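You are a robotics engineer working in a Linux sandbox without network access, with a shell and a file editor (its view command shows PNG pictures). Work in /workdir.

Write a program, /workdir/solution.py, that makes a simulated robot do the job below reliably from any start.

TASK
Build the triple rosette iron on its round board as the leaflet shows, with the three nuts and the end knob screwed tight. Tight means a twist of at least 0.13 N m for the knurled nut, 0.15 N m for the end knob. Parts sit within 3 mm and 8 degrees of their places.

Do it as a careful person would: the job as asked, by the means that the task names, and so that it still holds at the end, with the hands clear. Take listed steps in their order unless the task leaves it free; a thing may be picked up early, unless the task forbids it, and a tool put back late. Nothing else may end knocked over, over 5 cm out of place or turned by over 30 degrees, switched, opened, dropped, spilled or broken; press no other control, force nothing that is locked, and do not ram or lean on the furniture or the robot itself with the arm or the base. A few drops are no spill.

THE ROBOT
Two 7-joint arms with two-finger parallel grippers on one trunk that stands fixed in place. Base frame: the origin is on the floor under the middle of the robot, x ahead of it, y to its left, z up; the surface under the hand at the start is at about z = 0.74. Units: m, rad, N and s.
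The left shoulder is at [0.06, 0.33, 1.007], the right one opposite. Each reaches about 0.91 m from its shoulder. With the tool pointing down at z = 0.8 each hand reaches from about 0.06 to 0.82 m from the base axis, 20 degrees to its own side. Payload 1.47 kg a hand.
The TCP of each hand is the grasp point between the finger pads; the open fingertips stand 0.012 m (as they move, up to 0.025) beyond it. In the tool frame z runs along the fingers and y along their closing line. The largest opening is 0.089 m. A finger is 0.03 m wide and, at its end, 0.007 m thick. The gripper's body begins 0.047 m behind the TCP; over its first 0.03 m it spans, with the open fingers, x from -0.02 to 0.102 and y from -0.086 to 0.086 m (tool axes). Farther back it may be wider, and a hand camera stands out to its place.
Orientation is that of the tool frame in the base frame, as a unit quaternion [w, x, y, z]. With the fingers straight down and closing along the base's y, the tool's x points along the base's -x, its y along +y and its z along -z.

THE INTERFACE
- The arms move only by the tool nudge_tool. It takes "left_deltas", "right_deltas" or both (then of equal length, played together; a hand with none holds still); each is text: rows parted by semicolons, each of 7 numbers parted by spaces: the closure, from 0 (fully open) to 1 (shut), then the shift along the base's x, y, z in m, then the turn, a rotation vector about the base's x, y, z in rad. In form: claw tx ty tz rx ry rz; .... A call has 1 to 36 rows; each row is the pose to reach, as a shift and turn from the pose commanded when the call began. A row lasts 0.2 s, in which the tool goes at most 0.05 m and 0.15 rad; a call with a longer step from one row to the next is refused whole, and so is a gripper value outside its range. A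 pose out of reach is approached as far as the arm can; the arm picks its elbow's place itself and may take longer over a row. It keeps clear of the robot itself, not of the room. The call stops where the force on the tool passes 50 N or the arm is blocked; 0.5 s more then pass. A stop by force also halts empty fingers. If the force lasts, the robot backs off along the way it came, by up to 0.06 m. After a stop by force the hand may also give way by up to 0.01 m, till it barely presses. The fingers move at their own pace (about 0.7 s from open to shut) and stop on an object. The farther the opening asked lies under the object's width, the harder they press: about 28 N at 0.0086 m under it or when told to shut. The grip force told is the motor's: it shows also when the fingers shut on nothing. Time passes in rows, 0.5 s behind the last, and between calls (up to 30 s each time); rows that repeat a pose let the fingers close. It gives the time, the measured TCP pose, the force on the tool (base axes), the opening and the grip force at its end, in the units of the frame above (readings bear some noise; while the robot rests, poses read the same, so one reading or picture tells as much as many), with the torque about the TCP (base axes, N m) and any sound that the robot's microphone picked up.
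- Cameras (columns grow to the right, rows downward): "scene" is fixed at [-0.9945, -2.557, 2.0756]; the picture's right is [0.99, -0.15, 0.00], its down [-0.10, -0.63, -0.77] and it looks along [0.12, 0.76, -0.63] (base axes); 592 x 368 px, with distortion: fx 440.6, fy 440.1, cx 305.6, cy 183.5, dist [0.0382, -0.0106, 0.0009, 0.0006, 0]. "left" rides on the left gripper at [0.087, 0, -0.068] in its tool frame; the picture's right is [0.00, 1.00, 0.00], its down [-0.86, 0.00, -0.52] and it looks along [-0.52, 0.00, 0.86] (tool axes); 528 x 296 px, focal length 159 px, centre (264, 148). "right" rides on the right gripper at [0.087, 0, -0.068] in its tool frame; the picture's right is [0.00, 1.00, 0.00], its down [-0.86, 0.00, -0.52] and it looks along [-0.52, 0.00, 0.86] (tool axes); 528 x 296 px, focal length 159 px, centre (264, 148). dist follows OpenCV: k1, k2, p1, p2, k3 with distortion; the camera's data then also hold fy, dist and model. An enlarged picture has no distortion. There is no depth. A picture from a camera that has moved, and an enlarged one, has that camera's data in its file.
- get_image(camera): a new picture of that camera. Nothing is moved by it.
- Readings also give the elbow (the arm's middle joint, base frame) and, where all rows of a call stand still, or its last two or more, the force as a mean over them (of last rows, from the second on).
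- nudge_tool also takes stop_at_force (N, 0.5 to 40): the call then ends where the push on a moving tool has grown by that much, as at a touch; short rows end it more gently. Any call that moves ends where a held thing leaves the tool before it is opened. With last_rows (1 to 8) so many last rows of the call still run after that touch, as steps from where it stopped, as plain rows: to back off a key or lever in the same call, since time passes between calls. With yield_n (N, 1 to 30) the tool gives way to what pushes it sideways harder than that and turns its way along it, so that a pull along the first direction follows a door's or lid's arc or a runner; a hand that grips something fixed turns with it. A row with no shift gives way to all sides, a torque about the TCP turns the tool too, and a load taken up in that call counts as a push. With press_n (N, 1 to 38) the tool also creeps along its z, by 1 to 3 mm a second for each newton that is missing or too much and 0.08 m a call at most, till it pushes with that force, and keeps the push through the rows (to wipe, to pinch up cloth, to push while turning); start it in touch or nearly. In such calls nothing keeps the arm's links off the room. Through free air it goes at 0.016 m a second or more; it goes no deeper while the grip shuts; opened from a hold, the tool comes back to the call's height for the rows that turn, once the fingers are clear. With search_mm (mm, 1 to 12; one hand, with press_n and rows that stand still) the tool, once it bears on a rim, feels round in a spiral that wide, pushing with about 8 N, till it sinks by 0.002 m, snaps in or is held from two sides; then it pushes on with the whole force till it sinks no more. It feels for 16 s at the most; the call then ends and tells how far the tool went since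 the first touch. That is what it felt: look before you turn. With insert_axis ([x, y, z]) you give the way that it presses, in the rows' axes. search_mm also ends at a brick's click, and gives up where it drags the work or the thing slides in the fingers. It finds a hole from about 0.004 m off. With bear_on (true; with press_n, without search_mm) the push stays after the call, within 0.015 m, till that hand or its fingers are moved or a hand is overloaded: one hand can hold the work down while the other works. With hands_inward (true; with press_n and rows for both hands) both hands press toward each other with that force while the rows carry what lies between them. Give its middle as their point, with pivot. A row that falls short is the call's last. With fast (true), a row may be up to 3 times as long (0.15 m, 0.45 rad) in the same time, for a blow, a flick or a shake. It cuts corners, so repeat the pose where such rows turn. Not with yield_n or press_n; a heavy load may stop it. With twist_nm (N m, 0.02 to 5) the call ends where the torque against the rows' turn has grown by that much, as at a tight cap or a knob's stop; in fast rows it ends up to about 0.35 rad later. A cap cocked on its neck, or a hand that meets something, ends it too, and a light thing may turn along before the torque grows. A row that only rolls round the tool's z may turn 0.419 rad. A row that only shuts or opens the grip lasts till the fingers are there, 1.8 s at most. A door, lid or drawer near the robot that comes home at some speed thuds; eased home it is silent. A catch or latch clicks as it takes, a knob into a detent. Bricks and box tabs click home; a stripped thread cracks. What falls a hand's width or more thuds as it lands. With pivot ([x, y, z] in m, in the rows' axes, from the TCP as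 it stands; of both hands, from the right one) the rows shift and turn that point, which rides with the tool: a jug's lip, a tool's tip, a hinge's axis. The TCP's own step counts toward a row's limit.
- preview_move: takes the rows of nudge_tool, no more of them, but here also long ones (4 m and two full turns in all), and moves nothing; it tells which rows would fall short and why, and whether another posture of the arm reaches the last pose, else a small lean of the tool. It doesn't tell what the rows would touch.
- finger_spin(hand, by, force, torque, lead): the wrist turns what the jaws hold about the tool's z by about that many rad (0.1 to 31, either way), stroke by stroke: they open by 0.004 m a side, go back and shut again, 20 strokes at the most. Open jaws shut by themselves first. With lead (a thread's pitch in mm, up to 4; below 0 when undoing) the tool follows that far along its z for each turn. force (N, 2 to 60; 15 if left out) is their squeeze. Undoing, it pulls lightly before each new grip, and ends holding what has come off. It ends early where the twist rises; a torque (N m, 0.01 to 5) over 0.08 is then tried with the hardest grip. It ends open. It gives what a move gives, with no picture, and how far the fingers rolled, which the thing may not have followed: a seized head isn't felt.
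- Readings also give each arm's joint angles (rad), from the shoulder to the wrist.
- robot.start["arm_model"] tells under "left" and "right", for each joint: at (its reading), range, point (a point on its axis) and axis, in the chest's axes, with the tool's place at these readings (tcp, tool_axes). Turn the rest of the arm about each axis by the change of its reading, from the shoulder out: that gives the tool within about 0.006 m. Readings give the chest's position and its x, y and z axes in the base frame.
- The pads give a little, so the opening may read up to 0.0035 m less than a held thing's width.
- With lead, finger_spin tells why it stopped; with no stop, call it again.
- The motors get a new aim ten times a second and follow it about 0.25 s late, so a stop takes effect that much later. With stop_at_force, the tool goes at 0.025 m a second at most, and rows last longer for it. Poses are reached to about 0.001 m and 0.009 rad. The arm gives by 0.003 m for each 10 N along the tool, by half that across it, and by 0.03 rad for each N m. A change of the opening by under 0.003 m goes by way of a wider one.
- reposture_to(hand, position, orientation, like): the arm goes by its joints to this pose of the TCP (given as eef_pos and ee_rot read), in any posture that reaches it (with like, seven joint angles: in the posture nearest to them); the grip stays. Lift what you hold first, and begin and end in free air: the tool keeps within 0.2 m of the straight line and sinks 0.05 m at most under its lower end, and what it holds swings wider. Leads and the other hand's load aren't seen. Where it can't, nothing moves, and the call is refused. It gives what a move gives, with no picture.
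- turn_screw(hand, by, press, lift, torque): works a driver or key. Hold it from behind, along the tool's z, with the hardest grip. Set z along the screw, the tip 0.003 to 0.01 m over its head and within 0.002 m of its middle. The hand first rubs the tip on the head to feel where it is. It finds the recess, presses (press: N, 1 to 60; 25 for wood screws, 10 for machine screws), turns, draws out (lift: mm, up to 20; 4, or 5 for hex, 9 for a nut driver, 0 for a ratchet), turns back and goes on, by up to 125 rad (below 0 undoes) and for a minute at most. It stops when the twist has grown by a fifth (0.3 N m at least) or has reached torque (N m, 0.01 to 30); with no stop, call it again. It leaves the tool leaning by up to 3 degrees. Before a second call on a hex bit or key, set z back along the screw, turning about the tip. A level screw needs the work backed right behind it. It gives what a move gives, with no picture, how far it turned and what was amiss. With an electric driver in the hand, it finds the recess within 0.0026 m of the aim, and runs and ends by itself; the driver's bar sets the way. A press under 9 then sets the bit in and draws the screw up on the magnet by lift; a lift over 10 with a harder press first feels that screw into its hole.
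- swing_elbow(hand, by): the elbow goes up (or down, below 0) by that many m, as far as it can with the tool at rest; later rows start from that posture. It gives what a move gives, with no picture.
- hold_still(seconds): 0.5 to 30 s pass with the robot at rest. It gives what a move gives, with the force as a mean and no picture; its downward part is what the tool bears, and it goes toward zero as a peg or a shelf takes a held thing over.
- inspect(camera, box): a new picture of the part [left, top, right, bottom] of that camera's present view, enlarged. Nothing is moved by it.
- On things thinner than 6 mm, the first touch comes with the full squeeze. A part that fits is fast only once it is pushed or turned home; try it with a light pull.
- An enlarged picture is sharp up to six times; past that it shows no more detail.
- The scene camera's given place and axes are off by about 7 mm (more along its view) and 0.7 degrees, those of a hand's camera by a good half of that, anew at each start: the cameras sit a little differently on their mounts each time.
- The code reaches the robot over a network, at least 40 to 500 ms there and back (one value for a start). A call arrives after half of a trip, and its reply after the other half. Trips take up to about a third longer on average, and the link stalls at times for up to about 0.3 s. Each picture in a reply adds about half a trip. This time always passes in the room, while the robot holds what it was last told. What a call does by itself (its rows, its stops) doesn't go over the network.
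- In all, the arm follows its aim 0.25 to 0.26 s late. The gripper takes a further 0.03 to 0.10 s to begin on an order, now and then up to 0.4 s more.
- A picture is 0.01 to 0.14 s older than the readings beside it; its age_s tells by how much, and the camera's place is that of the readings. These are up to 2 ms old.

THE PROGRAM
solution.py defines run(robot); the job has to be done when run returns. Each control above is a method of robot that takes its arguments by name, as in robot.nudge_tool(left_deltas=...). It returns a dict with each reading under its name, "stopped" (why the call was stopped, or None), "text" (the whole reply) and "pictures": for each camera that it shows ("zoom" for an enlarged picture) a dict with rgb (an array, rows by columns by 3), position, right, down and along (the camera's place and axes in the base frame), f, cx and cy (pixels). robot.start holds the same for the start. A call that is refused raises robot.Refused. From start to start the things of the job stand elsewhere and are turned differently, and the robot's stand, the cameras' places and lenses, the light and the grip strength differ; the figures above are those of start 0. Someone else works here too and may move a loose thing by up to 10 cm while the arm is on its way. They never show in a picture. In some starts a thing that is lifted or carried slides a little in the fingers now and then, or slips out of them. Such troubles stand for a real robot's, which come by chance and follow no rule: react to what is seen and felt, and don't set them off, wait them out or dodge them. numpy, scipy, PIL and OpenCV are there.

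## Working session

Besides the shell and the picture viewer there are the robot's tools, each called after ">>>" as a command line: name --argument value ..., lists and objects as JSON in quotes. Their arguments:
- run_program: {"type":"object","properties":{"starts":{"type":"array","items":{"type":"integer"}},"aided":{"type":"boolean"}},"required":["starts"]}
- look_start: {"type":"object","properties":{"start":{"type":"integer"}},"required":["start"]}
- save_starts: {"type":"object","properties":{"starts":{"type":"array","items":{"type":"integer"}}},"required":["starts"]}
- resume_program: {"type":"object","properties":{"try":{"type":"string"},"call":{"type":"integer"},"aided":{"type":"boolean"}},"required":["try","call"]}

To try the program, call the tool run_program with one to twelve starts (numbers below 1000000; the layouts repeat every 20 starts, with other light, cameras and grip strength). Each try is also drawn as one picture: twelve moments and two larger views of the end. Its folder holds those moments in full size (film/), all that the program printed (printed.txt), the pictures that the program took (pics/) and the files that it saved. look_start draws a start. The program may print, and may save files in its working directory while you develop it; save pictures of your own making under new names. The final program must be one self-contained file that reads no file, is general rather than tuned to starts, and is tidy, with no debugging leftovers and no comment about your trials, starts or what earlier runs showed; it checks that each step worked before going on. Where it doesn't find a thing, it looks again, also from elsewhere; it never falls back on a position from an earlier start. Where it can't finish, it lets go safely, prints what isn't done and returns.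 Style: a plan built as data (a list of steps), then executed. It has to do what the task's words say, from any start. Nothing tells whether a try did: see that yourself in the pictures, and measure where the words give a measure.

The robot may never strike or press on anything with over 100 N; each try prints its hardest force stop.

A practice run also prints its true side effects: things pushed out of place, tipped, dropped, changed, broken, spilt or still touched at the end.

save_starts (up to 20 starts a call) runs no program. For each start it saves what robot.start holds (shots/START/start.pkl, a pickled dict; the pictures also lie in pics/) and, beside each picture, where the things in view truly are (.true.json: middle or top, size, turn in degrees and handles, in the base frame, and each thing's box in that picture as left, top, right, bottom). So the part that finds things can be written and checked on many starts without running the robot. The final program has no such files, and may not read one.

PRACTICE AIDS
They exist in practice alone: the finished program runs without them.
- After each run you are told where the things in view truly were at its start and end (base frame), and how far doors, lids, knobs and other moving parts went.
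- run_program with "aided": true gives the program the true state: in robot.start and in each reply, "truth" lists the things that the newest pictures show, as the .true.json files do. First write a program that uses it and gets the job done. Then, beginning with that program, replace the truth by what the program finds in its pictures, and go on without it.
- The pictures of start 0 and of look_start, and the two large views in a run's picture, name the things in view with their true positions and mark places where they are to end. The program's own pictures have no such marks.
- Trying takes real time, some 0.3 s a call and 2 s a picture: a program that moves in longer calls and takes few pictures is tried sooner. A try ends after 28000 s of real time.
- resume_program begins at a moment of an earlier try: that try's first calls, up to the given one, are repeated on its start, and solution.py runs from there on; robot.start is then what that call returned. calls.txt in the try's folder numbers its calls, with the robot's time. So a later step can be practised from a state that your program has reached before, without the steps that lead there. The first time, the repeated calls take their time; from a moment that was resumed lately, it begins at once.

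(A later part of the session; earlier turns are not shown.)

```bash
cd /workdir/dev/src; cat 10_head.py 20_parts.py 30_view.py
```

```text
"""Assemble the triple rosette iron on its round board.

The hand cameras find the parts and are calibrated on the board's outlines. Each
part is measured before it is gripped, in the fingers, and after it is set down.
Lengths are in m, angles in rad; a pose is a 4 x 4 matrix in the base frame.
"""
import contextlib
import functools
import itertools
from collections import namedtuple
from dataclasses import dataclass, replace

import cv2
import numpy as np
from scipy import ndimage
from scipy.spatial.distance import cdist
from scipy.spatial.transform import Rotation

MM = 0.001
TURN = 2 * np.pi


class Trouble(Exception):
    """A step did not work; it may be tried again."""


class Moved(Trouble):
    """A part is no longer where it was seen, or has left the fingers."""

    def __init__(self, part):
        super().__init__(f"the {part.shape.name} is not where it was")
        self.part = part


# ------------------------------------------------------------------ poses

def make_pose(position=(0, 0, 0), rotvec=(0, 0, 0)):
    pose = np.eye(4)
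    pose[:3, :3] = Rotation.from_rotvec(rotvec).as_matrix()
    pose[:3, 3] = position
    return pose


def upright(x=0.0, y=0.0, z=0.0, yaw=0.0):
    return make_pose((x, y, z), (0, 0, yaw))


def tool_pose(position, yaw, lean=0.0):
    """The fingers point down, leaning toward the camera's side by `lean`."""
    return upright(*position, yaw) @ make_pose(rotvec=(0, np.pi + lean, 0))


def shifted(pose, x=0.0, y=0.0, z=0.0):
    return upright(x, y, z) @ pose


def turned(pose, angle, about=None):
    """The pose turned about the vertical through its own origin, or through that of another pose."""
    origin = (pose if about is None else about)[:3, 3]
    return upright(*origin, angle) @ upright(*-origin) @ pose


def inverse(pose):
    return np.linalg.inv(pose)


def apply(pose, points):
    return np.asarray(points) @ pose[:3, :3].T + pose[:3, 3]


def rotvec_between(start, end):
    return Rotation.from_matrix(end[:3, :3] @ start[:3, :3].T).as_rotvec()


def yaw_of(pose):
    return np.arctan2(-pose[0, 1], pose[1, 1])


def tilt_of(pose):
    return np.arccos(min(1.0, abs(pose[2, 2])))


def wrap(angle, period=TURN):
    return (angle + period / 2) % period - period / 2


def apart(a, b):
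    """The level distance between two poses."""
    return np.linalg.norm(a[:2, 3] - b[:2, 3])


def unit(vectors):
    return vectors / (np.linalg.norm(vectors, axis=-1, keepdims=True) + 1e-12)


def direction(angle):
    return np.stack([np.cos(angle), np.sin(angle)], -1)


# ------------------------------------------------------------------ the parts

BOARD_TOP = 0.021
BOARD_RADIUS = 0.1
SEAT_RADIUS = 0.0542
RIM_HEIGHT = 0.0168
HUB_HEIGHT = 0.024
STUD_HEIGHT = 0.038
ARM_THICKNESS = 0.003
COLLAR_HEIGHT = 0.042
STEM_HEIGHT = 0.144
PITCH = 0.001
NUT_WINDOW = (0.2, 0.86)  # the rod passes between palm and camera at these angles from the tool's x

# An edge is known by the channel (red, green, blue, whiteness) that falls from its inside to its outside.
RED_FALLS, RED_RISES, GREEN_RISES = (1, 0, 0, 0), (-1, 0, 0, 0), (0, -1, 0, 0)
WHITE_FALLS, ANY_CHANGE = (0, 0, 0, 1), (0, 0, 0, 0)
BRASS, WOOD = (0.55, 1.1), (0.25, 0.58)


def arc(radius, start=0.0, end=TURN, centre=(0, 0)):
    count = max(12, int(abs(end - start) * radius / (2 * MM)))
    return np.array(centre) + radius * direction(np.linspace(start, end, count + 1))


def segment(start, end):
    return np.linspace(start, end, int(np.linalg.norm(np.subtract(end, start)) / (2 * MM)) + 2)


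def all_round(curves, count, phase=0.0):
    return [curve @ upright(yaw=phase + k * TURN / count)[:2, :2].T for k in range(count) for curve in curves]


def petals(count, offset, radius):
    """The wall and the spokes of a mould made of round petals."""
    half = np.pi / count
    notch = (offset * np.cos(half) + np.sqrt(radius ** 2 - (offset * np.sin(half)) ** 2)) * direction(half)
    span = 0.88 * np.arctan2(notch[1], notch[0] - offset)
    return (all_round([arc(radius, -span, span, (offset, 0))], count, np.pi / 6),
            all_round([segment(0.008 * direction(half), 0.92 * notch)], count, np.pi / 6))


def heart():
    """The wall and the spokes of the heart; its point lies toward -x."""
    lobe = arc(0.01493, -0.9, 2.295, (0.0075, 0.0129))
    half = [lobe, segment(lobe[-1], (-0.0285, 0.0006))]
    spoke = segment(0.0078 * direction(2.295), 0.018 * direction(2.295))
    return half + [curve[::-1] * (1, -1) for curve in half], [spoke, spoke * (1, -1), segment((0.008, 0), (0.014, 0))]


def edges(curves, height, look, ridge=0.0):
    """Rows of point, tangent, look and ridge half-width; the inside lies to a curve's left."""
    curves = [curve if curve.shape[1] == 3 else np.column_stack([curve, np.full(len(curve), height)]) for curve in curves]
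    starts, ends = np.vstack([curve[:-1] for curve in curves]), np.vstack([curve[1:] for curve in curves])
    return np.column_stack([(starts + ends) / 2, unit(ends - starts), np.tile((*look, ridge), (len(starts), 1))])


def edges_at(rows, pose):
    return np.column_stack([apply(pose, rows[:, :3]), rows[:, 3:6] @ pose[:3, :3].T, rows[:, 6:]])


@dataclass(eq=False)
class Shape:
    """A kind of part, standing on z = 0 with its axis along z."""

    name: str
    rows: np.ndarray  # the edges on its upper side
    body: list  # the cylinders (radius, top) that it fills
    period: float = 0.0  # the turn after which it looks the same; 0 if it is round
    profile: tuple = ()  # the circles (radius, height) whose hull is its silhouette
    silhouette: tuple = ANY_CHANGE
    hues: tuple = ()  # the range of its hue, from 0 for red to 1 for yellow; none if it is black
    core: float = 0.0  # how far round its middle it hides the table at least
    roughness: float = 0.35 * MM  # how far its edges may stray from these
    least_quality: float = 0.65  # the share of its edges that a sighting must show
    hold: float = 0.0  # the height of the fingertips that hold it
    width: float = 0.0  # its width between the fingers
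    thread: float = 0.0  # how far above its seat its thread begins
    stroke: float = 0.0  # how far the wrist turns it at a time
    torque: float = 0.0  # the twist at which it is tight

    def __post_init__(self):
        self.radius = max(radius for radius, _ in self.body)
        self.height = max(top for _, top in self.body)

    def edges(self, view, pose):
        """The edges to be expected in this view."""
        if not self.profile:
            return self.rows
        rings = np.vstack([edges([arc(radius)], height, ANY_CHANGE)[:, :3] for radius, height in self.profile])
        hull = cv2.convexHull(view.project(apply(pose, rings)).astype(np.float32), clockwise=True, returnPoints=False)
        corners = rings[hull.ravel()]
        sides = [segment(start, end) for start, end in zip(corners, np.roll(corners, -1, 0))]
        return np.vstack([self.rows, edges(sides, 0, self.silhouette)])

    def box(self, pose, margin=0.0):
        """Points that bound the part as it stands, for framing a picture."""
        rim = (self.radius + margin) * direction(np.arange(8) * TURN / 8)
        return apply(pose, [(x, y, z) for x, y in rim for z in (0, self.rows[:, 2].max())])


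def mould(name, wall, spokes, period):
    return Shape(name, edges(wall + spokes, RIM_HEIGHT, WHITE_FALLS, 0.0008),
                 [(0.03, RIM_HEIGHT), (0.0064, HUB_HEIGHT), (0.003, STUD_HEIGHT)], period,
                 core=0.0015, hold=0.026, width=0.006)


OUTLINES = [heart(), petals(6, 0.018, 0.01), petals(4, 0.01555, 0.0124)]
HEART = mould("heart mould", *OUTLINES[0], TURN)
FLOWER = mould("flower mould", *OUTLINES[1], TURN / 6)
CLOVER = mould("clover mould", *OUTLINES[2], TURN / 4)
MOULDS = [HEART, FLOWER, CLOVER]
SEATS = [upright(yaw=k * TURN / 3) @ upright(SEAT_RADIUS, 0, BOARD_TOP) for k in range(3)]
MARKS = [edges_at(edges(wall, 0, RED_RISES), seat) for (wall, _), seat in zip(OUTLINES, SEATS)]
BOARD = Shape("board", np.vstack(MARKS), [(BOARD_RADIUS, 0.029)], TURN, core=0.085, least_quality=0.45)

ARM_SIDES = [segment((0.014, -0.008), (0.058, -0.008)), segment((0.062, -0.004), (0.062, 0.004)),
             segment((0.058, 0.008), (0.014, 0.008))]
STEM = Shape("stem", edges(all_round(ARM_SIDES, 3), ARM_THICKNESS, WHITE_FALLS),
             [(0.063, 0.01), (0.008, STEM_HEIGHT)], TURN / 3, core=0.006, least_quality=0.7, hold=0.11, width=0.008)
NUT = Shape("nut", edges([arc(0.01115), arc(0.0042)], 0.0147, ANY_CHANGE), [(0.0115, 0.015)],
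            profile=((0.01125, 0.0052), (0.01125, 0.0145)), hues=BRASS, roughness=0.5 * MM,
            hold=0.006, width=0.0225, thread=0.0068, stroke=NUT_WINDOW[1] - NUT_WINDOW[0], torque=0.13)
GUARD = Shape("heat guard", edges([arc(0.0098), arc(0.0058)], 0.014, ANY_CHANGE), [(0.024, 0.003), (0.01, 0.014)],
              profile=((0.0238, 0.0005), (0.0238, 0.0022)), hues=BRASS, hold=0.005, width=0.02)
GRIP = Shape("wooden grip", edges([arc(0.0115), arc(0.0058)], 0.08, ANY_CHANGE), [(0.014, 0.08)],
             profile=((0.0115, 0), (0.0126, 0.0015), (0.014, 0.04), (0.0126, 0.0785), (0.0115, 0.08)),
             hues=WOOD, least_quality=0.6, hold=0.042, width=0.0275)
KNOB = Shape("end knob", edges([arc(0.0095)], 0.021, ANY_CHANGE)[:1], [(0.014, 0.021)],
             profile=((0.0137, 0), (0.0137, 0.0158), (0.0095, 0.0208)), silhouette=GREEN_RISES, roughness=0.7 * MM,
             least_quality=0.72, hold=0.004, width=0.0275, thread=0.007, stroke=1.6, torque=0.15)

# ------------------------------------------------------------------ the gripper

FULL_OPENING = 0.0889
PICTURE_SIZE = np.array([528, 296])
NOMINAL_MOUNT = make_pose((0.087, 0, -0.068), (0, -0.5434, 0)) @ upright(yaw=np.pi / 2)


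def fingertip(opening):
    """How far the fingertips stand beyond the TCP; the fingers swing on links."""
    return np.sqrt(0.055 ** 2 - (0.009 - opening / 2) ** 2) - 0.03


def finger_boxes(opening):
    """Boxes (x, y and z ranges in the tool frame) around fingers, links and palm."""
    half, tip = opening / 2, fingertip(opening)
    boxes = [((-0.022, 0.022), (-0.054, 0.054), (-0.078, -0.044)), ((-0.03, 0.03), (-0.054, 0.054), (-0.1, -0.078))]
    for side in (-1, 1):
        boxes += [((-0.016, 0.016), (side * half, side * (half + 0.008)), (tip - 0.02, tip)),
                  ((-0.017, 0.017), (side * half, side * (half + 0.015)), (tip - 0.06, tip - 0.019)),
                  ((-0.017, 0.017), (side * half, side * (half + 0.026)), (-0.05, tip - 0.039)),
                  ((-0.01, 0.01), (side * 0.03, side * (0.056 + 0.7 * half)), (-0.08, tip - 0.058))]
    return boxes


def filled(boxes, spacing):
    """Points throughout these boxes."""
    return np.array([point for box in boxes for point in itertools.product(
        *(np.linspace(a, b, int(np.ceil(abs(b - a) / step)) + 1) for (a, b), step in zip(box, spacing)))])


@functools.cache
def gripper_points(opening):
    """Points that fill the fingers, the body with its side box, the camera on its boom, and the wrist."""
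    body = [((-0.038, 0.038), (-0.052, 0.052), (-0.16, -0.1)), ((-0.058, -0.03), (-0.025, 0.025), (-0.118, -0.08)),
            ((0.075, 0.105), (-0.022, 0.022), (-0.098, -0.064)), ((0.036, 0.075), (-0.007, 0.007), (-0.12, -0.095))]
    wrist = [((-0.05, 0.05), (-0.05, 0.05), (-0.3, -0.16))]
    return np.vstack([filled(finger_boxes(opening) + body, (0.011, 0.011, 0.022)), filled(wrist, (0.034, 0.034, 0.047))])


# ------------------------------------------------------------------ pictures

class View:
    """A hand camera's picture. Its place follows from the tool's pose and the camera's mount."""

    def __init__(self, picture, hand):
        self.hand, self.tool, self.opening = hand, hand.pose.copy(), hand.opening
        self.rgb = np.asarray(picture["rgb"])
        self.focal, self.centre = picture["f"], np.array([picture["cx"], picture["cy"]])
        smooth = cv2.GaussianBlur(self.rgb.astype(np.float32), (0, 0), 0.7)
        self.channels = np.dstack([smooth, 1.5 * smooth.min(2) - 0.5 * smooth.max(2)])
        red, green, blue = smooth.transpose(2, 0, 1)
        self.bare = (green > 1.07 * red + 1) & (green > 1.03 * blue) & (blue > 0.45 * green)
        light = np.median(green[self.bare] if self.bare.any() else green)
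        self.dark = (green < 0.62 * light) & (green < 1.2 * red + 4) & (red < 1.3 * green + 6)
        self.unhidden = np.ones(self.rgb.shape[:2], np.float32)
        for box in finger_boxes(self.opening):
            corners = self.project(apply(self.tool, list(itertools.product(*box))))
            cv2.fillConvexPoly(self.unhidden, cv2.convexHull(corners.clip(-9999, 9999).astype(np.int32)), 0)
        self.unhidden = cv2.erode(self.unhidden, np.ones((9, 9)), borderValue=0)

    @property
    def camera(self):
        return self.tool @ self.hand.mount

    def project(self, points):
        local = apply(inverse(self.camera), points)
        return self.centre + self.focal * local[..., :2] / np.maximum(local[..., 2:], 0.005)

    def point_at(self, pixel, height):
        """Where the ray through a pixel meets the level plane at that height."""
        ray = self.camera[:3, :3] @ np.append((np.asarray(pixel) - self.centre) / self.focal, 1)
        return self.camera[:3, 3] + ray * (height - self.camera[2, 3]) / ray[2]

    def pixels_per_metre(self, point):
        return self.focal / max(apply(inverse(self.camera), point)[2], 0.02)

    @staticmethod
    def sample(image, pixels, border=cv2.BORDER_REPLICATE):
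        image, pixels = np.asarray(image, np.float32), np.asarray(pixels - 0.5, np.float32)
        return cv2.remap(image, pixels, None, cv2.INTER_LINEAR, borderMode=border)

    def shows(self, pixels):
        """Whether a grid of pixels lies in the picture and clear of the fingers."""
        return self.sample(self.unhidden, pixels, cv2.BORDER_CONSTANT) > 0.99
```

```bash
cd /workdir/dev/src; cat 35_track.py 40_scene.py
```

```text
# ------------------------------------------------------------------ measuring by edges

ON_TABLE = np.array([4 * MM, 4 * MM, 0, 0, 0, 0.12])
PROBES = np.random.default_rng(0).uniform(-1, 1, (4000, 6))


def edge_profiles(view, rows, reach):
    """For the visible edge points: rows, pixels, normals, offsets along the normals and the edge strength there."""
    rows = rows[view.shows(view.project(rows[None, :, :3]))[0]]
    if len(rows) < 12:
        raise Trouble("the part is out of sight")
    points, tangents, looks = rows[:, :3], rows[:, 3:6], rows[:, 6:10]
    pixels = view.project(points)
    normals = unit(view.project(points + 0.1 * MM * tangents) - pixels)[:, ::-1] * (-1, 1)
    beside = view.project(points + rows[:, 10:] * np.cross(tangents, (0, 0, 1))) - pixels
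    half = np.abs((beside * normals).sum(1))[:, None]
    offsets = np.arange(-round(2 * reach), round(2 * reach) + 1) / 2

    def across(shift):
        return pixels[:, None] + normals[:, None] * (offsets + shift)[..., None]

    def fall(shift):
        return view.sample(view.channels, across(shift - 1)) - view.sample(view.channels, across(shift + 1))

    outer = fall(half)
    strength = (outer * looks[:, None]).sum(2).clip(0)
    if half.any():
        inner = (-fall(-half) * looks[:, None]).sum(2).clip(0)
        strength = np.where(half > 0, np.sqrt(strength * inner), strength)
    strength = np.where(looks.any(1)[:, None], strength, np.linalg.norm(outer[..., :3], axis=2) / 1.5)
    brightness = view.sample(view.channels, across(0 * half))[..., 1].mean(1, keepdims=True)
    return rows, pixels, normals, offsets, view.shows(across(half)) * strength / (brightness + 30)


def match_edges(view, rows, reach):
    """The edge nearest to each expected point: points, pixels found, normals, and weights from 0 to 1."""
    rows, pixels, normals, offsets, strength = edge_profiles(view, rows, reach + 0.5)
    before, peak, after = strength[:, :-2], strength[:, 1:-1], strength[:, 2:]
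    merit = peak * (peak >= before) * (peak > after) * np.exp(-0.5 * (offsets[1:-1] / reach) ** 2)
    best = np.arange(len(rows)), merit.argmax(1)
    between = 0.5 * (before - after)[best] / np.minimum((before - 2 * peak + after)[best], -1e-9)
    found = offsets[1:-1][best[1]] + 0.5 * between.clip(-1, 1)
    weights = np.clip((peak[best] * (merit[best] > 0) - 0.025) / 0.06, 0, 1)
    return rows[:, :3], pixels + normals * found[:, None], normals, weights


def jacobian(function, values):
    middle = function(values)
    return middle, np.column_stack([(function(values + 1e-6 * step) - middle) / 1e-6 for step in np.eye(len(values))])


def solve(misfit, values, spread, weights, tolerance, rounds=3):
    """Robust least squares; the values are expected within `spread` of zero."""
    for _ in range(rounds):
        errors, slopes = jacobian(misfit, values)
        weighted = slopes.T * weights / (1 + (errors / tolerance) ** 2)
        prior = 1 / np.maximum(spread, 1e-7) ** 2
        values = values - np.linalg.solve(weighted @ slopes + np.diag(prior), weighted @ errors + prior * values)
    return values


def track(view, shape, guess, spread, frame=None, firmness=1.0):
    """Fit a shape to the picture's edges; gives its pose and the share of its edges that were found.

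    It may lie off the guess by `spread`: shifts along and turns about the axes of `frame`.
    """
    frame = upright(*guess[:3, 3]) if frame is None else frame
    spread = np.array(spread) * (1, 1, 1, 1, 1, shape.period > 0)
    inside = inverse(frame) @ guess
    scale = view.pixels_per_metre(guess[:3, 3])
    tolerance = max(1.0, shape.roughness * scale)

    def posed(change):
        return frame @ make_pose(change[:3], change[3:]) @ inside

    def expected(change):
        return edges_at(shape.edges(view, posed(change)), posed(change))

    def misfit_of(change, points, pixels, normals):
        own = apply(inverse(posed(change)), points)
        return lambda other: ((view.project(apply(posed(other), own)) - pixels) * normals).sum(1)

    change = np.zeros(6)
    span = scale * (np.linalg.norm(spread[:3]) + np.linalg.norm(spread[3:]) * np.linalg.norm(shape.rows[:, :2], axis=1).max())
    for share in (1, 0.5, 0.25, 0.12):
        rows, pixels, normals, offsets, strength = edge_profiles(view, expected(change), min(70, share * span + 2))
        strength = ndimage.gaussian_filter1d(strength ** 2 / (strength ** 2 + 0.01), max(1, share * span / 6), axis=1)
        slopes = jacobian(misfit_of(change, rows[:, :3], pixels, normals), change)[1]
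        trials = np.vstack([np.zeros(6), PROBES * spread * share])
        index = np.rint(2 * (trials @ slopes.T - offsets[0])).astype(int).clip(0, len(offsets) - 1)
        change = change + trials[strength[np.arange(len(rows)), index].sum(1).argmax()]
    for reach in (3, 2, 1.5, 1.5):
        points, pixels, normals, weights = match_edges(view, expected(change), reach * tolerance)
        misfit = misfit_of(change, points, pixels, normals)
        change = solve(misfit, change, spread / firmness, weights / tolerance ** 2, reach * tolerance / 2)
    return posed(change), float(np.mean(weights * (np.abs(misfit(change)) < 1.2 * tolerance)))


# ------------------------------------------------------------------ finding

def from_above(view, image, height, pitch):
    """The picture as it lies on a level plane: the values, which of them are seen, and the grid's corner."""
    corners = np.array([view.point_at(PICTURE_SIZE * share, height)[:2] for share in itertools.product((0, 1), repeat=2)])
    low, high = (np.clip(bound, view.camera[:2, 3] - 0.5, view.camera[:2, 3] + 0.5) for bound in (corners.min(0), corners.max(0)))
    x, y = np.meshgrid(*(np.arange(a - 0.04, b + 0.04, pitch) for a, b in zip(low, high)))
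    pixels = view.project(np.dstack([x, y, np.full_like(x, height)]))
    return view.sample(image, pixels), view.shows(pixels), low - 0.04


def by_pattern(view, shape, table):
    """Likely poses of a part whose edges lie in one plane: it stands free, and its edges match at some yaw."""
    height, look, ridge = shape.rows[0, 2], shape.rows[0, 6:10], shape.rows[0, 10]
    pitch = MM if ridge else 2 * MM
    tone = np.log(np.maximum(view.channels @ np.abs(look), 0) + 30) * look.sum()
    level, seen, corner = from_above(view, np.dstack([tone, view.bare]), table + height, pitch)
    tone, bare = level[..., 0], seen & (level[..., 1] > 0.5)
    if ridge:
        layers = [np.tanh(8 * (cv2.GaussianBlur(tone, (0, 0), 0.8) - cv2.GaussianBlur(tone, (0, 0), 2.5)))]
    else:
        slopes = np.gradient(cv2.GaussianBlur(tone, (0, 0), 1))[::-1]
        layers = [slope / (np.hypot(*slopes) + 0.04) for slope in slopes]

    def around(image, cells, points):
        columns, lines = np.rint(points[:, :2] / pitch).astype(int).T
        return image.ravel().take(cells[:, None] + lines * seen.shape[1] + columns, mode="clip")

    cells = np.flatnonzero(seen & (ndimage.distance_transform_edt(~bare) * pitch > shape.core))
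    ring = (shape.radius + 0.009) * direction(np.arange(24) * TURN / 24)
    cells = cells[around(bare, cells, ring).sum(1) > 0.52 * np.maximum(around(seen, cells, ring).sum(1), 12)]
    layers = [(layer * seen).astype(np.float32) for layer in layers]
    yaws = np.arange(0, shape.period, 2.4 * pitch / shape.radius)
    scores = np.zeros((len(cells), len(yaws)))
    for column, yaw in enumerate(yaws):
        rows = edges_at(shape.rows, upright(yaw=yaw))
        for layer, weights in zip(layers, [np.ones(len(rows))] if ridge else [-rows[:, 4], rows[:, 3]]):
            scores[:, column] += around(layer, cells, rows) @ weights.astype(np.float32) / len(rows)
    places, poses = corner + pitch * np.column_stack(np.divmod(cells, seen.shape[1])[::-1]), []
    while len(poses) < 3 and scores.max(initial=0) > 0.3:
        cell, column = np.unravel_index(scores.argmax(), scores.shape)
        poses.append(upright(*places[cell], table, yaws[column]))
        scores[np.linalg.norm(places - places[cell], axis=1) < shape.radius] = 0
    return poses


def by_colour(view, shape, table):
    """Likely poses of a round part: patches of its colour and about its size."""
    red, green, blue, _ = view.channels.transpose(2, 0, 1)
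    mask = (red - blue > np.minimum(0.3 * green + 4, 30)) & (red > 0.88 * green) if shape.hues else view.dark
    hue = (green - blue) / np.maximum(red - blue, 1)
    labels, count = ndimage.label(ndimage.binary_fill_holes(mask & (view.unhidden > 0)))
    poses = []
    for label in np.flatnonzero(np.bincount(labels.ravel())[1:] > 25) + 1:
        patch = labels == label
        middle = np.mean([height for _, height in shape.profile])
        pose = upright(*view.point_at(np.argwhere(patch).mean(0)[::-1] + 0.5, table + middle)[:2], table)
        area = cv2.contourArea(cv2.convexHull(view.project(apply(pose, shape.edges(view, pose)[:, :3])).astype(np.float32)))
        tinted = not shape.hues or (shape.hues[0] < np.median(hue[patch & mask]) < shape.hues[1]
                                    and np.percentile((red - blue)[patch], 75) > 45)
        if tinted and 0.5 < patch.sum() / area < 1.45:
            poses.append(pose)
    return poses


def bare_share(view, shape, pose):
    """How much of a ring around the part is bare table."""
    ring = edges([arc(shape.radius + 0.009)], 0, ANY_CHANGE)[:, :3]
    pixels = view.project(apply(pose, ring))[None]
    bare = view.sample(view.bare, pixels)[view.shows(pixels)]
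    return bare.sum() / max(len(bare), len(ring) / 2)


def sightings(view, shape, table):
    """Parts of this shape that stand on the table in the view, as (quality, pose)."""
    found = []
    for guess in (by_colour if shape.profile else by_pattern)(view, shape, table):
        if bare_share(view, shape, guess) < 0.35:
            continue
        try:
            pose, quality = track(view, shape, guess, ON_TABLE * (1, 1, 0, 0, 0, 0.03 / shape.radius))
        except Trouble:
            continue
        shown = view.shows(view.project(apply(pose, shape.edges(view, pose)[None, :, :3]))).mean()
        if shown > 0.6 and quality > 0.4:
            found.append((quality * shown, pose))
    return sorted(found, key=lambda item: -item[0])


# ------------------------------------------------------------------ the scene

KIT = [BOARD, HEART, FLOWER, CLOVER, STEM, NUT, NUT, NUT, GUARD, GRIP, KNOB]
CELL = 0.01


class Part:
    """A part of the kit: its pose where it was last seen, if it is known, and its seat once it is on the board."""

    def __init__(self, shape):
        self.shape, self.pose, self.seat, self.seen_in = shape, None, None, None

    def columns(self):
        x, y, z = self.pose[:3, 3]
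        if self.shape is STEM:
            tips = apply(self.pose, [(*reach * direction(k * TURN / 3), 0) for k in range(3) for reach in (0.02, 0.037, 0.054)])
            return [(*tip[:2], 0.01, z + ARM_THICKNESS) for tip in tips] + [(x, y, 0.006, z + STEM_HEIGHT)]
        return [(x, y, radius, z + top) for radius, top in self.shape.body]


class Scene:
    """The kit's parts, and all else on the table as upright columns (x, y, radius, top)."""

    def __init__(self, table):
        self.table, self.parts = table, [Part(shape) for shape in KIT]
        self.board = self.parts[0]
        self.clutter, self.bare = np.zeros((0, 4)), np.zeros((0, 2))

    def known(self):
        return [part for part in self.parts if part.pose is not None]

    def missing(self):
        return [part for part in self.parts if part.pose is None]

    def fitted(self):
        return [part for part in self.parts if part.seat is not None]

    def set_board(self, pose):
        self.board.pose = pose
        for part in self.fitted():
            part.pose = pose @ part.seat

    def find_missing(self, views):
        """Give the missing parts their best sightings, where no other part stands."""
        for shape in dict.fromkeys(part.shape for part in self.missing()):
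            found = [(quality, pose, view) for view in views for quality, pose in sightings(view, shape, self.table)]
            for quality, pose, view in sorted(found, key=lambda item: -item[0]):
                wanted = [part for part in self.missing() if part.shape is shape]
                free = all(apart(pose, part.pose) > 0.75 * max(shape.radius, part.shape.radius) for part in self.known())
                if wanted and free and quality > shape.least_quality:
                    wanted[0].pose, wanted[0].seen_in = pose, view

    def map_clutter(self, views):
        """Whatever hides the table in every view is taken as tall, save a black flat lid and a leaflet that leans back."""
        x, y = np.meshgrid(np.arange(0.1, 1.1, CELL / 2), np.arange(-0.7, 0.6, CELL / 2), indexing="ij")
        seen, green, bare, dark = np.zeros((4, *x.shape), bool)
        for view in views:
            kit = np.zeros(view.bare.shape, np.float32)
            for part in self.known():
                for radius, top in part.shape.body:
                    rim = [(*point, z) for point in arc(radius + 0.008) for z in (0, top + 0.005)]
                    cv2.fillConvexPoly(kit, cv2.convexHull(view.project(apply(part.pose, rim)).astype(np.int32)), 1)
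            pixels = view.project(np.dstack([x, y, np.full_like(x, self.table)]))
            shown = view.shows(pixels)
            seen |= shown
            green |= shown & (view.sample(view.bare, pixels) > 0.5)
            dark |= shown & (view.sample(view.dark, pixels) > 0.5)
            bare |= green | shown & (view.sample(kit, pixels) > 0.5)
        labels, _ = ndimage.label(ndimage.binary_opening(green, iterations=2))
        top = labels == np.bincount(labels[labels > 0], minlength=2).argmax()
        outline = cv2.boxPoints(cv2.minAreaRect(np.argwhere(top)[:, ::-1].astype(np.int32))).round().astype(np.int32)
        inside = ndimage.binary_erosion(cv2.fillConvexPoly(np.zeros(x.shape, np.uint8), outline, 1), iterations=4)
        labels, count = ndimage.label(ndimage.binary_opening(inside & seen & ~bare))
        heights = np.where(labels > 0, 0.135, 0)
        for label in range(1, count + 1):
            patch = labels == label
            if patch.sum() * (CELL / 2) ** 2 > 0.006 and dark[patch].mean() > 0.85:
                heights[patch] = 0.03
            elif np.ptp(y[patch]) > 0.2:
                front = ndimage.minimum_filter1d(np.where(patch, x, 9).min(0), 13)
                heights[patch] = np.clip(0.04 + 2.6 * (x - front), 0, 0.275)[patch]
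        heights = ndimage.maximum_filter(heights, 2)[::2, ::2]
        cells = np.dstack([x, y])[::2, ::2]
        self.clutter = np.column_stack([cells[heights > 0], np.full((heights > 0).sum(), 0.6 * CELL),
                                        self.table + heights[heights > 0]])
        self.bare = cells[ndimage.binary_erosion(inside & bare, iterations=8)[::2, ::2]]

    def columns(self, points, without):
        columns = np.vstack([self.clutter] + [part.columns() for part in self.known() if part not in without])
        beyond = np.maximum(points[:, :2].min(0) - columns[:, :2], columns[:, :2] - points[:, :2].max(0)).max(1)
        columns = columns[beyond < columns[:, 2] + 0.05]
        return cdist(points[:, :2], columns[:, :2]) - columns[:, 2], columns[:, 3] - points[:, 2:]

    def clearance(self, points, without=()):
        """How far the points keep from the obstacles, up to 0.05."""
        beside, under = self.columns(points, without)
        return np.maximum(beside, -under).min(initial=0.05)

    def free_spots(self, part):
        """Places on the table with room for this part, the open ones near the board first."""
        spots = self.bare[(np.rint(self.bare / CELL) % 3 == 0).all(1)]
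        beside, _ = self.columns(np.column_stack([spots, np.zeros(len(spots))]), [part])
        room = beside.min(1) - part.shape.radius
        order = np.argsort(0.2 * np.linalg.norm(spots - self.board.pose[:2, 3], axis=1) - room.clip(0, 0.08))
        return spots[order][room[order] > 0.03]

    def lift_needed(self, points, margin, without=()):
        """How far the points must rise to keep that margin."""
        beside, under = self.columns(points, without)
        return max((under + margin)[beside < margin].max(initial=0), self.table + margin - points[:, 2].min())
```

```bash
cd /workdir/dev/src; cat 50_hand.py 55_strokes.py 60_bench.py
```

```text
# ------------------------------------------------------------------ the hands

WRIST_POINTS = filled([[(-0.05, 0.05)] * 3], [0.05] * 3)


def thinned(path):
    """The path after its first pose, without the poses that a row can pass over."""
    kept = path[:1]
    for pose, following in zip(path[1:], path[2:]):
        ahead, aside = following[:3, 3] - kept[-1][:3, 3], pose[:3, 3] - kept[-1][:3, 3]
        straight = np.linalg.norm(np.cross(unit(ahead), aside)) < 2 * MM
        if not straight or np.linalg.norm(ahead) > 0.042 or np.linalg.norm(rotvec_between(kept[-1], following)) > 0.14:
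            kept.append(pose)
    return kept[1:] + path[-1:]


class Hand:
    """One arm with its gripper and camera."""

    def __init__(self, robot, side):
        self.robot, self.side = robot, side
        self.mount = NOMINAL_MOUNT.copy()
        self.closure = 0.0
        self.held, self.inside = None, np.eye(4)
        self.read(robot.start)
        model = robot.start["arm_model"][side]
        joints = np.array(model["point"])
        self.shoulder = joints[1] + robot.start["chest position"]
        self.outward = np.sign(self.shoulder[1])
        self.arm_length = np.linalg.norm(joints[3] - joints[1]) + np.linalg.norm(joints[4] - joints[3])
        wrist = np.array(model["tcp"]) - joints[5]
        self.hand_length = wrist @ model["tool_axes"][2]
        self.wrist_offset = np.sqrt(wrist @ wrist - self.hand_length ** 2)
        self.roll_sign = -np.sign(np.dot(model["axis"][6], model["tool_axes"][2]))
        self.roll_limit = model["range"][6][1]

    def read(self, reply):
        w, x, y, z = reply[self.side + "_ee_rot"]
        self.pose = make_pose(reply[self.side + "_eef_pos"], Rotation.from_quat([x, y, z, w]).as_rotvec())
        self.opening = reply[self.side + "_width"]
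        self.joints = reply[self.side + "_joint angles"]
        self.force = np.array(reply.get(self.side + "_mean force", reply[self.side + "_ft_force"]))
        self.reply = reply
        return reply

    # -- what the arm can reach

    def azimuth(self, pose):
        x, y = pose[:2, 3] - self.shoulder[:2]
        return np.arctan2(y, x)

    def wrist(self, pose):
        axis = pose[:3, 2]
        back = pose[:3, 3] - self.hand_length * axis
        away = back - self.shoulder
        return back - self.wrist_offset * unit(away - (away @ axis) * axis)

    def spare_reach(self, pose):
        return self.arm_length - np.linalg.norm(self.wrist(pose) - self.shoulder)

    def roll_at(self, pose):
        """The wrist's last joint at a pose. The elbow's share in it is known only where the hand is."""
        def plain(pose):
            return self.roll_sign * (yaw_of(pose) - self.azimuth(pose) - np.pi)

        return wrap(plain(pose) + (self.joints[6] - plain(self.pose)) * (apart(pose, self.pose) < 0.06))

    def reaches(self, pose, spare_roll=0.6):
        return 0.012 < self.spare_reach(pose) < 0.45 and abs(self.roll_at(pose)) < self.roll_limit - spare_roll

    def eased(self, pose):
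        """The pose, turned away from the end of the wrist's roll."""
        roll = self.roll_at(pose)
        return turned(pose, self.roll_sign * (np.clip(roll, -2.4, 2.4) - roll))

    def drawn_in(self, pose):
        """The pose, moved toward the shoulder as far as the arm needs."""
        for _ in range(40):
            if self.spare_reach(pose) > 0.008:
                break
            pose = shifted(pose, *-0.006 * direction(self.azimuth(pose)))
        return pose

    def yaw_change(self, goal):
        """The turn to the goal's yaw, the way round that the wrist allows."""
        roll = self.joints[6] - self.roll_sign * wrap(self.azimuth(goal) - self.azimuth(self.pose))
        return self.roll_sign * (wrap(roll + self.roll_sign * (yaw_of(goal) - yaw_of(self.pose))) - roll)

    def points(self, pose, opening):
        """Points that fill the hand and the wrist at this pose."""
        return np.vstack([apply(pose, gripper_points(round(opening, 3))), self.wrist(pose) + WRIST_POINTS])

    def points_with_load(self, pose):
        points = [self.points(pose, self.opening)]
        if self.held:
            base = [(*share * point, 0) for point in arc(self.held.shape.radius)[::4] for share in (0.4, 0.7, 1)]
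            points.append(apply(pose @ self.inside, base))
        return np.vstack(points)

    # -- moving

    def send(self, rows, **options):
        """Play rows of (shift, turn) or (shift, turn, closure); a part that leaves the fingers is noticed."""
        text = "; ".join(" ".join(f"{value:.5f}" for value in (*(row[2:] or [self.closure]), *row[0], *row[1]))
                         for row in rows)
        try:
            self.read(self.robot.nudge_tool(**{self.side + "_deltas": text}, **options))
        except self.robot.Refused as refusal:
            raise Trouble(f"the {self.side} hand's move was refused: {refusal}") from refusal
        if self.held and not self.grips(self.held.shape):
            part, self.held = self.held, None
            part.pose, part.seat = self.pose @ self.inside, None
            note("LOST", part.shape.name, part.pose[:3, 3], self.opening, self.reply["stopped"])
            raise Moved(part)
        return self.reply

    def grips(self, shape):
        return abs(self.opening - shape.width) < 0.004

    @staticmethod
    def line(start, goal, turn=None, step=0.04):
        """Poses along a straight line, each a row's step from the last."""
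        if turn is None:
            turn = wrap(yaw_of(goal) - yaw_of(start))
        shift, rest = goal[:3, 3] - start[:3, 3], rotvec_between(turned(start, turn), goal)
        rest = upright(yaw=-turn)[:3, :3] @ rest
        count = int(max(np.linalg.norm(shift) / step, np.hypot(turn, np.linalg.norm(rest)) / 0.135)) + 1
        poses = []
        for share in np.arange(1, count + 1) / count:
            pose = upright(yaw=turn * share) @ make_pose(rotvec=rest * share) @ start
            pose[:3, 3] = start[:3, 3] + shift * share
            poses.append(pose)
        return poses

    def follow(self, path, rest=3, **options):
        """Go through the poses and rest at the last; tells whether a force stopped the hand."""
        path, aim = list(path) + [path[-1]] * rest, self.pose
        while path:
            count = 1
            while count < min(36, len(path)) and np.linalg.norm(rotvec_between(aim, path[count])) < 2.9:
                count += 1
            reply = self.send([(pose[:3, 3] - aim[:3, 3], rotvec_between(aim, pose)) for pose in path[:count]],
                              **options)
            if reply["stopped"]:
                note("stopped", reply["stopped"][:150])
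                return True
            aim, path = path[count - 1], path[count:]
            if "out of reach" in reply["text"] and np.abs(self.pose - aim).max() > 0.01:
                raise Trouble(f"the {self.side} hand falls short")
        return False

    def go(self, path, **options):
        if self.follow(path, **options):
            raise Trouble(f"the {self.side} hand was stopped on its way: {self.reply['stopped']}")

    def move(self, goal):
        self.go(self.line(self.pose, goal))

    def settle(self, goal):
        """Go to the goal and take out what the arm misses it by."""
        for _ in range(5):
            self.move(goal)
            if apart(self.pose, goal) < 0.4 * MM and np.linalg.norm(rotvec_between(self.pose, goal)) < 0.008:
                break

    def lower(self, depth, force):
        """Go straight down until a touch; tells whether there was one."""
        return self.follow(self.line(self.pose, shifted(self.pose, z=-depth), step=0.004), rest=2, stop_at_force=force)

    def set_opening(self, opening, rest=2):
        self.closure = float(np.clip(1 - opening / FULL_OPENING, 0, 1))
        self.send([(np.zeros(3), np.zeros(3))] * (1 + rest))

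    # -- looking

    def look(self, points):
        """An enlarged picture that holds these points."""
        whole = self.robot.start["pictures"][self.side]
        local = apply(inverse(self.pose @ self.mount), points)
        pixels = np.array([whole["cx"], whole["cy"]]) + whole["f"] * local[:, :2] / np.maximum(local[:, 2:], 0.02)
        low, high = pixels.min(0).clip(0, PICTURE_SIZE), pixels.max(0).clip(0, PICTURE_SIZE)
        size = PICTURE_SIZE * np.clip(((high - low) / PICTURE_SIZE).max(), 1 / 6, 1)
        corner = np.clip((low + high - size) / 2, 0, PICTURE_SIZE - size)
        box = [int(round(value)) for value in (*corner, *(corner + size))]
        return View(self.robot.inspect(camera=self.side, box=box)["pictures"]["zoom"], self)


# ------------------------------------------------------------------ screwing

def sweep(start, end, pace, depth, closure):
    """Stations (angle, depth, closure) of one sweep of the wrist; the last one is at rest."""
    angles = np.linspace(start, end, int(np.ceil(abs(end - start) / pace)) + 1)
    return [(angle, depth, closure) for angle in (*angles[1:], end)]


class Strokes:
    """Turns a nut or knob as fingers do: shut, turn, open, turn back. A tightening stroke begins at `home`."""

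    def __init__(self, hand, home, shape):
        self.hand, self.home = hand, home
        self.span, self.opening = shape.stroke, shape.width + 0.009
        self.apart = 1 - self.opening / FULL_OPENING

    def play(self, angle, stations, **options):
        """From this angle on, go through the stations and end with open fingers; tells whether the twist stopped it."""
        hand = self.hand
        hand.move(turned(self.home, -angle))
        rows = [((0, 0, -depth), (0, 0, -angle), closure) for angle, depth, closure in stations]
        stopped = hand.send(rows, **options)["stopped"]
        note("play", len(stations), options, hand.pose[:3, 3], wrap(yaw_of(self.home) - yaw_of(hand.pose)), hand.reply[hand.side + "_torque"][2], hand.opening, hand.reply[hand.side + "_grip_force"], (stopped or "")[:18], _truth_of(hand))
        if stopped:
            hand.set_opening(self.opening, rest=1)
        return bool(stopped)

    def catch_thread(self):
        """Give the part, still held as it was set on, its first stroke, and let go."""
        hand, axis = self.hand, self.hand.pose @ self.hand.inside
        angles = np.linspace(0, self.span, int(self.span / 0.12) + 2)
        hand.go([shifted(turned(hand.pose, -angle, axis), z=-0.002) for angle in angles])
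        hand.held = None
        hand.set_opening(self.opening)

    def run_down(self, angle):
        """Quick strokes, through this angle at most."""
        forth = [(0, 0, 1), *sweep(0, self.span, 0.41, 0, 1), (self.span, 0, self.apart)]
        back = sweep(self.span, 0, 0.41, 0, self.apart)
        left = int(angle / self.span)
        while left > 0:
            count = min(left, (36 + len(back)) // len(forth + back))
            left -= count
            if self.play(0, (forth + back) * (count - 1) + forth, twist_nm=0.13):
                break

    def turn_lightly(self, angle):
        """Turn by this angle, either way, without bearing down."""
        self.play(max(0, -angle), [(0, 0, 1), *sweep(0, angle, 0.1, 0, 1), (angle, 0, self.apart)])

    def turn_bearing(self, twist, depth, pace):
        """One stroke that bears down, aiming `depth` too low; tells whether it met the twist."""
        return self.play(0, [(0, 0, 1), (0, depth, 1), (0, depth, 1), *sweep(0, self.span, pace, depth, 1),
                             (self.span, 0, 1), (self.span, 0, 1), (self.span, 0, self.apart)], twist_nm=twist)

# ------------------------------------------------------------------ getting about and finding things

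SURVEYS = [{"left": (0.05, 0.22, 0.39), "right": (-0.12, -0.29, -0.46)},
           {"left": (-0.03, 0.14, 0.31), "right": (-0.04, -0.21, -0.38, -0.55)}]
# Yaw from the arm's direction, lean, distance, and how far the camera aims beside the board's middle.
CALIBRATION_VIEWS = [(1.8, 0.0, 0.2, 0.0), (1.9, 0.5, 0.19, 0.05), (3.1, 0.0, 0.17, -0.03),
                     (3.2, 0.5, 0.3, 0.0), (4.4, 0.4, 0.2, -0.06), (4.5, 0.0, 0.25, 0.06)]
# How a held part may have moved: it slides down, or else it was pushed along the fingers.
IN_FINGERS = [(1 * MM, 0.5 * MM, 8 * MM, 0.01, 0.03, 0.03), (9 * MM, 0.5 * MM, 9 * MM, 0.01, 0.18, 0.06)]
MARGIN = 0.022


def seen_from(point, yaw, lean, distance):
    """The tool's pose whose camera looks at the point from that distance."""
    pose = tool_pose((0, 0, 0), yaw, lean)
    return shifted(pose, *point - apply(pose @ NOMINAL_MOUNT, (0, 0, distance)))


class Bench:
    """The two hands and what they know of the table. One hand works while the other is parked."""

    def __init__(self, robot):
        self.hands = [Hand(robot, side) for side in ("left", "right")]
        self.scene = Scene(table=0.74)
        self.board, self.overview = self.scene.board, []

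    def lift_needed(self, hand, pose):
        return self.scene.lift_needed(hand.points_with_load(pose), MARGIN, [hand.held])

    def cleared(self, hand, pose):
        """The pose, raised clear of all things and drawn within reach."""
        for _ in range(2):
            pose = hand.drawn_in(shifted(pose, z=self.lift_needed(hand, pose)))
        return pose

    def route(self, hand, goal):
        """A path to the goal that rises as far as the things in between ask for."""
        line = [hand.pose] + hand.line(hand.pose, goal, hand.yaw_change(goal), 0.03)
        heights = ndimage.maximum_filter1d([self.cleared(hand, pose)[2, 3] for pose in line], 3)
        heights = np.minimum(np.maximum.accumulate(heights), np.maximum.accumulate(heights[::-1])[::-1])
        corners = [hand.pose] + [shifted(pose, z=height - pose[2, 3]) for pose, height in zip(line, heights)] + [goal]
        path = [hand.drawn_in(pose) for start, end in zip(corners, corners[1:]) for pose in hand.line(start, end, step=0.025)]
        return thinned([hand.pose] + path)

    def park(self, hand):
        parked = tool_pose((0.28, 0.48 * hand.outward, 1.1), hand.outward * np.pi / 2)
        if apart(hand.pose, parked) > 0.05:
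            hand.go(self.route(hand, parked))

    def travel(self, hand, goal):
        """Go to the goal over all things; if it lies down among them, feel the way there."""
        for other in self.hands:
            if other is not hand:
                self.park(other)
        depth = self.lift_needed(hand, goal)
        above = shifted(goal, z=depth) if depth > 0.01 else goal
        hand.go(self.route(hand, hand.drawn_in(above)))
        if above is not goal:
            hand.go([hand.drawn_in(pose) for pose in hand.line(above, goal, step=0.02)], stop_at_force=8)

    def rise(self, hand, height):
        """Go straight up to this height over the table."""
        goal = shifted(hand.pose, z=max(0, self.scene.table + height - hand.pose[2, 3]))
        hand.go([hand.drawn_in(pose) for pose in hand.line(hand.pose, goal, step=0.025)])

    def survey(self):
        """Look over the table, strip by strip, and again from other places while parts are missing."""
        views = self.overview = []
        for hand in self.hands:
            self.rise(hand, 0.3)
        for strips in SURVEYS:
            for hand in self.hands:
                for y in strips[hand.side]:
                    self.travel(hand, tool_pose((0.52, y + 0.05 * hand.outward, 1.07), hand.outward * np.pi / 2, 0.35))
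                    views += [hand.look([(x, y + side, self.scene.table) for x in half for side in (-0.15, 0.15)])
                              for half in ((0.16, 0.68), (0.46, 0.98))]
            self.scene.find_missing(views)
            self.scene.map_clutter(views)
            if not self.scene.missing():
                return
        raise Trouble("not found: " + ", ".join(part.shape.name for part in self.scene.missing()))

    def find_again(self, part):
        """Look for a part around the place where it was, from three sides, and then all over the table."""
        centre = np.array([*part.pose[:2, 3], self.scene.table])
        around = centre + filled([[(-0.11, 0.11), (-0.11, 0.11), (0, 0)]], (1, 1, 1)) * (1 + part.shape.radius / 0.11)
        hand = min(self.hands, key=lambda hand: apart(hand.pose, part.pose))
        part.pose = None
        self.rise(hand, 0.22)
        for turn in (3.1, 2.0, 4.2):
            yaw = hand.azimuth(upright(*centre)) + turn
            self.travel(hand, self.cleared(hand, seen_from(centre, yaw, 0.35, 0.34)))
            self.scene.find_missing([hand.look(around)])
            if part.pose is not None:
                note("found again", part.shape.name, part.pose[:3, 3], yaw_of(part.pose))
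                return
        self.survey()

    def calibrate(self):
        """Find the cameras' mounts, the board and the table's height together, from views of the board's outlines."""
        board, matches = self.board, []
        for hand in self.hands[::-1]:
            for turn, lean, distance, beside in CALIBRATION_VIEWS:
                yaw = hand.azimuth(board.pose) + turn
                aim = board.pose[:3, 3] + (*beside * direction(yaw + 1), BOARD_TOP)
                self.travel(hand, self.cleared(hand, seen_from(aim, yaw, lean, distance)))
                view = hand.look(BOARD.box(board.pose, -0.01))
                pose, quality = track(view, BOARD, board.pose, (0.012, 0.012, 0.012, 0.01, 0.01, 0.06))
                note("calibration view", view.index, quality)
                if quality > 0.6:
                    points, pixels, normals, weights = match_edges(view, edges_at(BOARD.rows, pose), 1.5)
                    matches.append((view, apply(inverse(pose), points), pixels, normals, weights))
        if any(sum(match[0].hand is hand for match in matches) < 4 for hand in self.hands):
            raise Moved(board)
        start = board.pose

        def misfit(values):
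            for hand, change in zip(self.hands, values[4:].reshape(2, 6)):
                hand.mount = NOMINAL_MOUNT @ make_pose(change[:3], change[3:])
            board.pose = start @ upright(*values[:4])
            return np.concatenate([((view.project(apply(board.pose, points)) - pixels) * normals).sum(1)
                                   for view, points, pixels, normals, _ in matches])

        values, weights = np.zeros(16), np.concatenate([match[4] for match in matches])
        spread = np.array([0.02, 0.02, 0.003, 0.1] + [0.005, 0.005, 0.01, 0.01, 0.01, 0.01] * 2)
        for tolerance in (30, 3, 1):
            values = solve(misfit, values, spread, 0.05 * weights, tolerance)
        error = np.sqrt(np.average(np.minimum(misfit(values) ** 2, 9), weights=weights))
        note("calibration", len(matches), error, 1000 * values, board.pose[:3, 3], yaw_of(board.pose))
        if error > 1:
            misfit(np.zeros(16))
            raise Moved(board)
        self.scene.table = board.pose[2, 3]
        for part in self.scene.parts[1:]:
            guess = shifted(part.pose, z=self.scene.table - part.pose[2, 3])
            part.pose, _ = track(part.seen_in, part.shape, guess, (0.012, 0.012, 0, 0, 0, 0.05))
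        self.scene.map_clutter(self.overview)

    def measure(self, hand, part, spread):
        """Measure a loose part where it should stand."""
        view = hand.look(part.shape.box(part.pose, 0.004 + spread))
        pose, quality = track(view, part.shape, part.pose, (spread, spread, 0, 0, 0, spread / part.shape.radius / 2))
        note("measure", view.index, part.shape.name, quality, pose[:3, 3], yaw_of(pose), 1000 * apart(pose, part.pose))
        if quality < 0.75 * part.shape.least_quality:
            raise Moved(part)
        part.pose = pose

    def measure_board(self, hand):
        """Measure the board by its free outlines and by the moulds and the stem on it."""
        rows = [edges_at(part.shape.rows, part.seat) for part in self.scene.fitted() if part.shape.period]
        shape = replace(BOARD, rows=np.vstack(rows + MARKS[len(rows):]))
        view = hand.look(shape.box(self.board.pose, -0.005))
        pose, quality = track(view, shape, self.board.pose, (3 * MM, 3 * MM, 0, 0, 0, 0.04))
        note("board", view.index, quality, pose[:3, 3], yaw_of(pose), 1000 * (pose - self.board.pose)[:2, 3])
        if quality < 0.3:
            raise Moved(self.board)
        self.scene.set_board(pose)

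    def measure_held(self, hand):
        """Measure the part in the fingers, in case it has slid."""
        shape, guess = hand.held.shape, hand.pose @ hand.inside
        view = hand.look(shape.box(guess, 0.008))
        pads = upright(*apply(hand.pose, (0, 0, 0.015)), yaw_of(hand.pose))
        fits = [track(view, shape, guess, spread, pads, firmness=3) for spread in IN_FINGERS]
        pose, quality = fits[fits[1][1] > fits[0][1] + 0.1]
        note("held", view.index, fits[0][1], fits[1][1], 1000 * (inverse(hand.pose) @ pose - hand.inside)[:3, 3], rotvec_between(hand.inside, inverse(hand.pose) @ pose))
        if quality > 0.35:
            hand.inside = inverse(hand.pose) @ pose

    def measure_fitted(self, hand, part, above=0.0):
        """How a part lies off its seat, or off a place that far above it, in the seat's frame; None if it is not there."""
        seat = shifted(self.board.pose @ part.seat, z=above)
        view = hand.look(part.shape.box(seat, 0.006))
        pose, quality = track(view, part.shape, seat, (2 * MM, 2 * MM, 4 * MM, 0, 0, 0.006 / part.shape.radius))
        offset = inverse(seat) @ pose
        note("fitted", view.index, part.shape.name, quality, 1000 * offset[:3, 3], np.degrees(yaw_of(offset)))
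        return offset if quality > 0.28 else None
```

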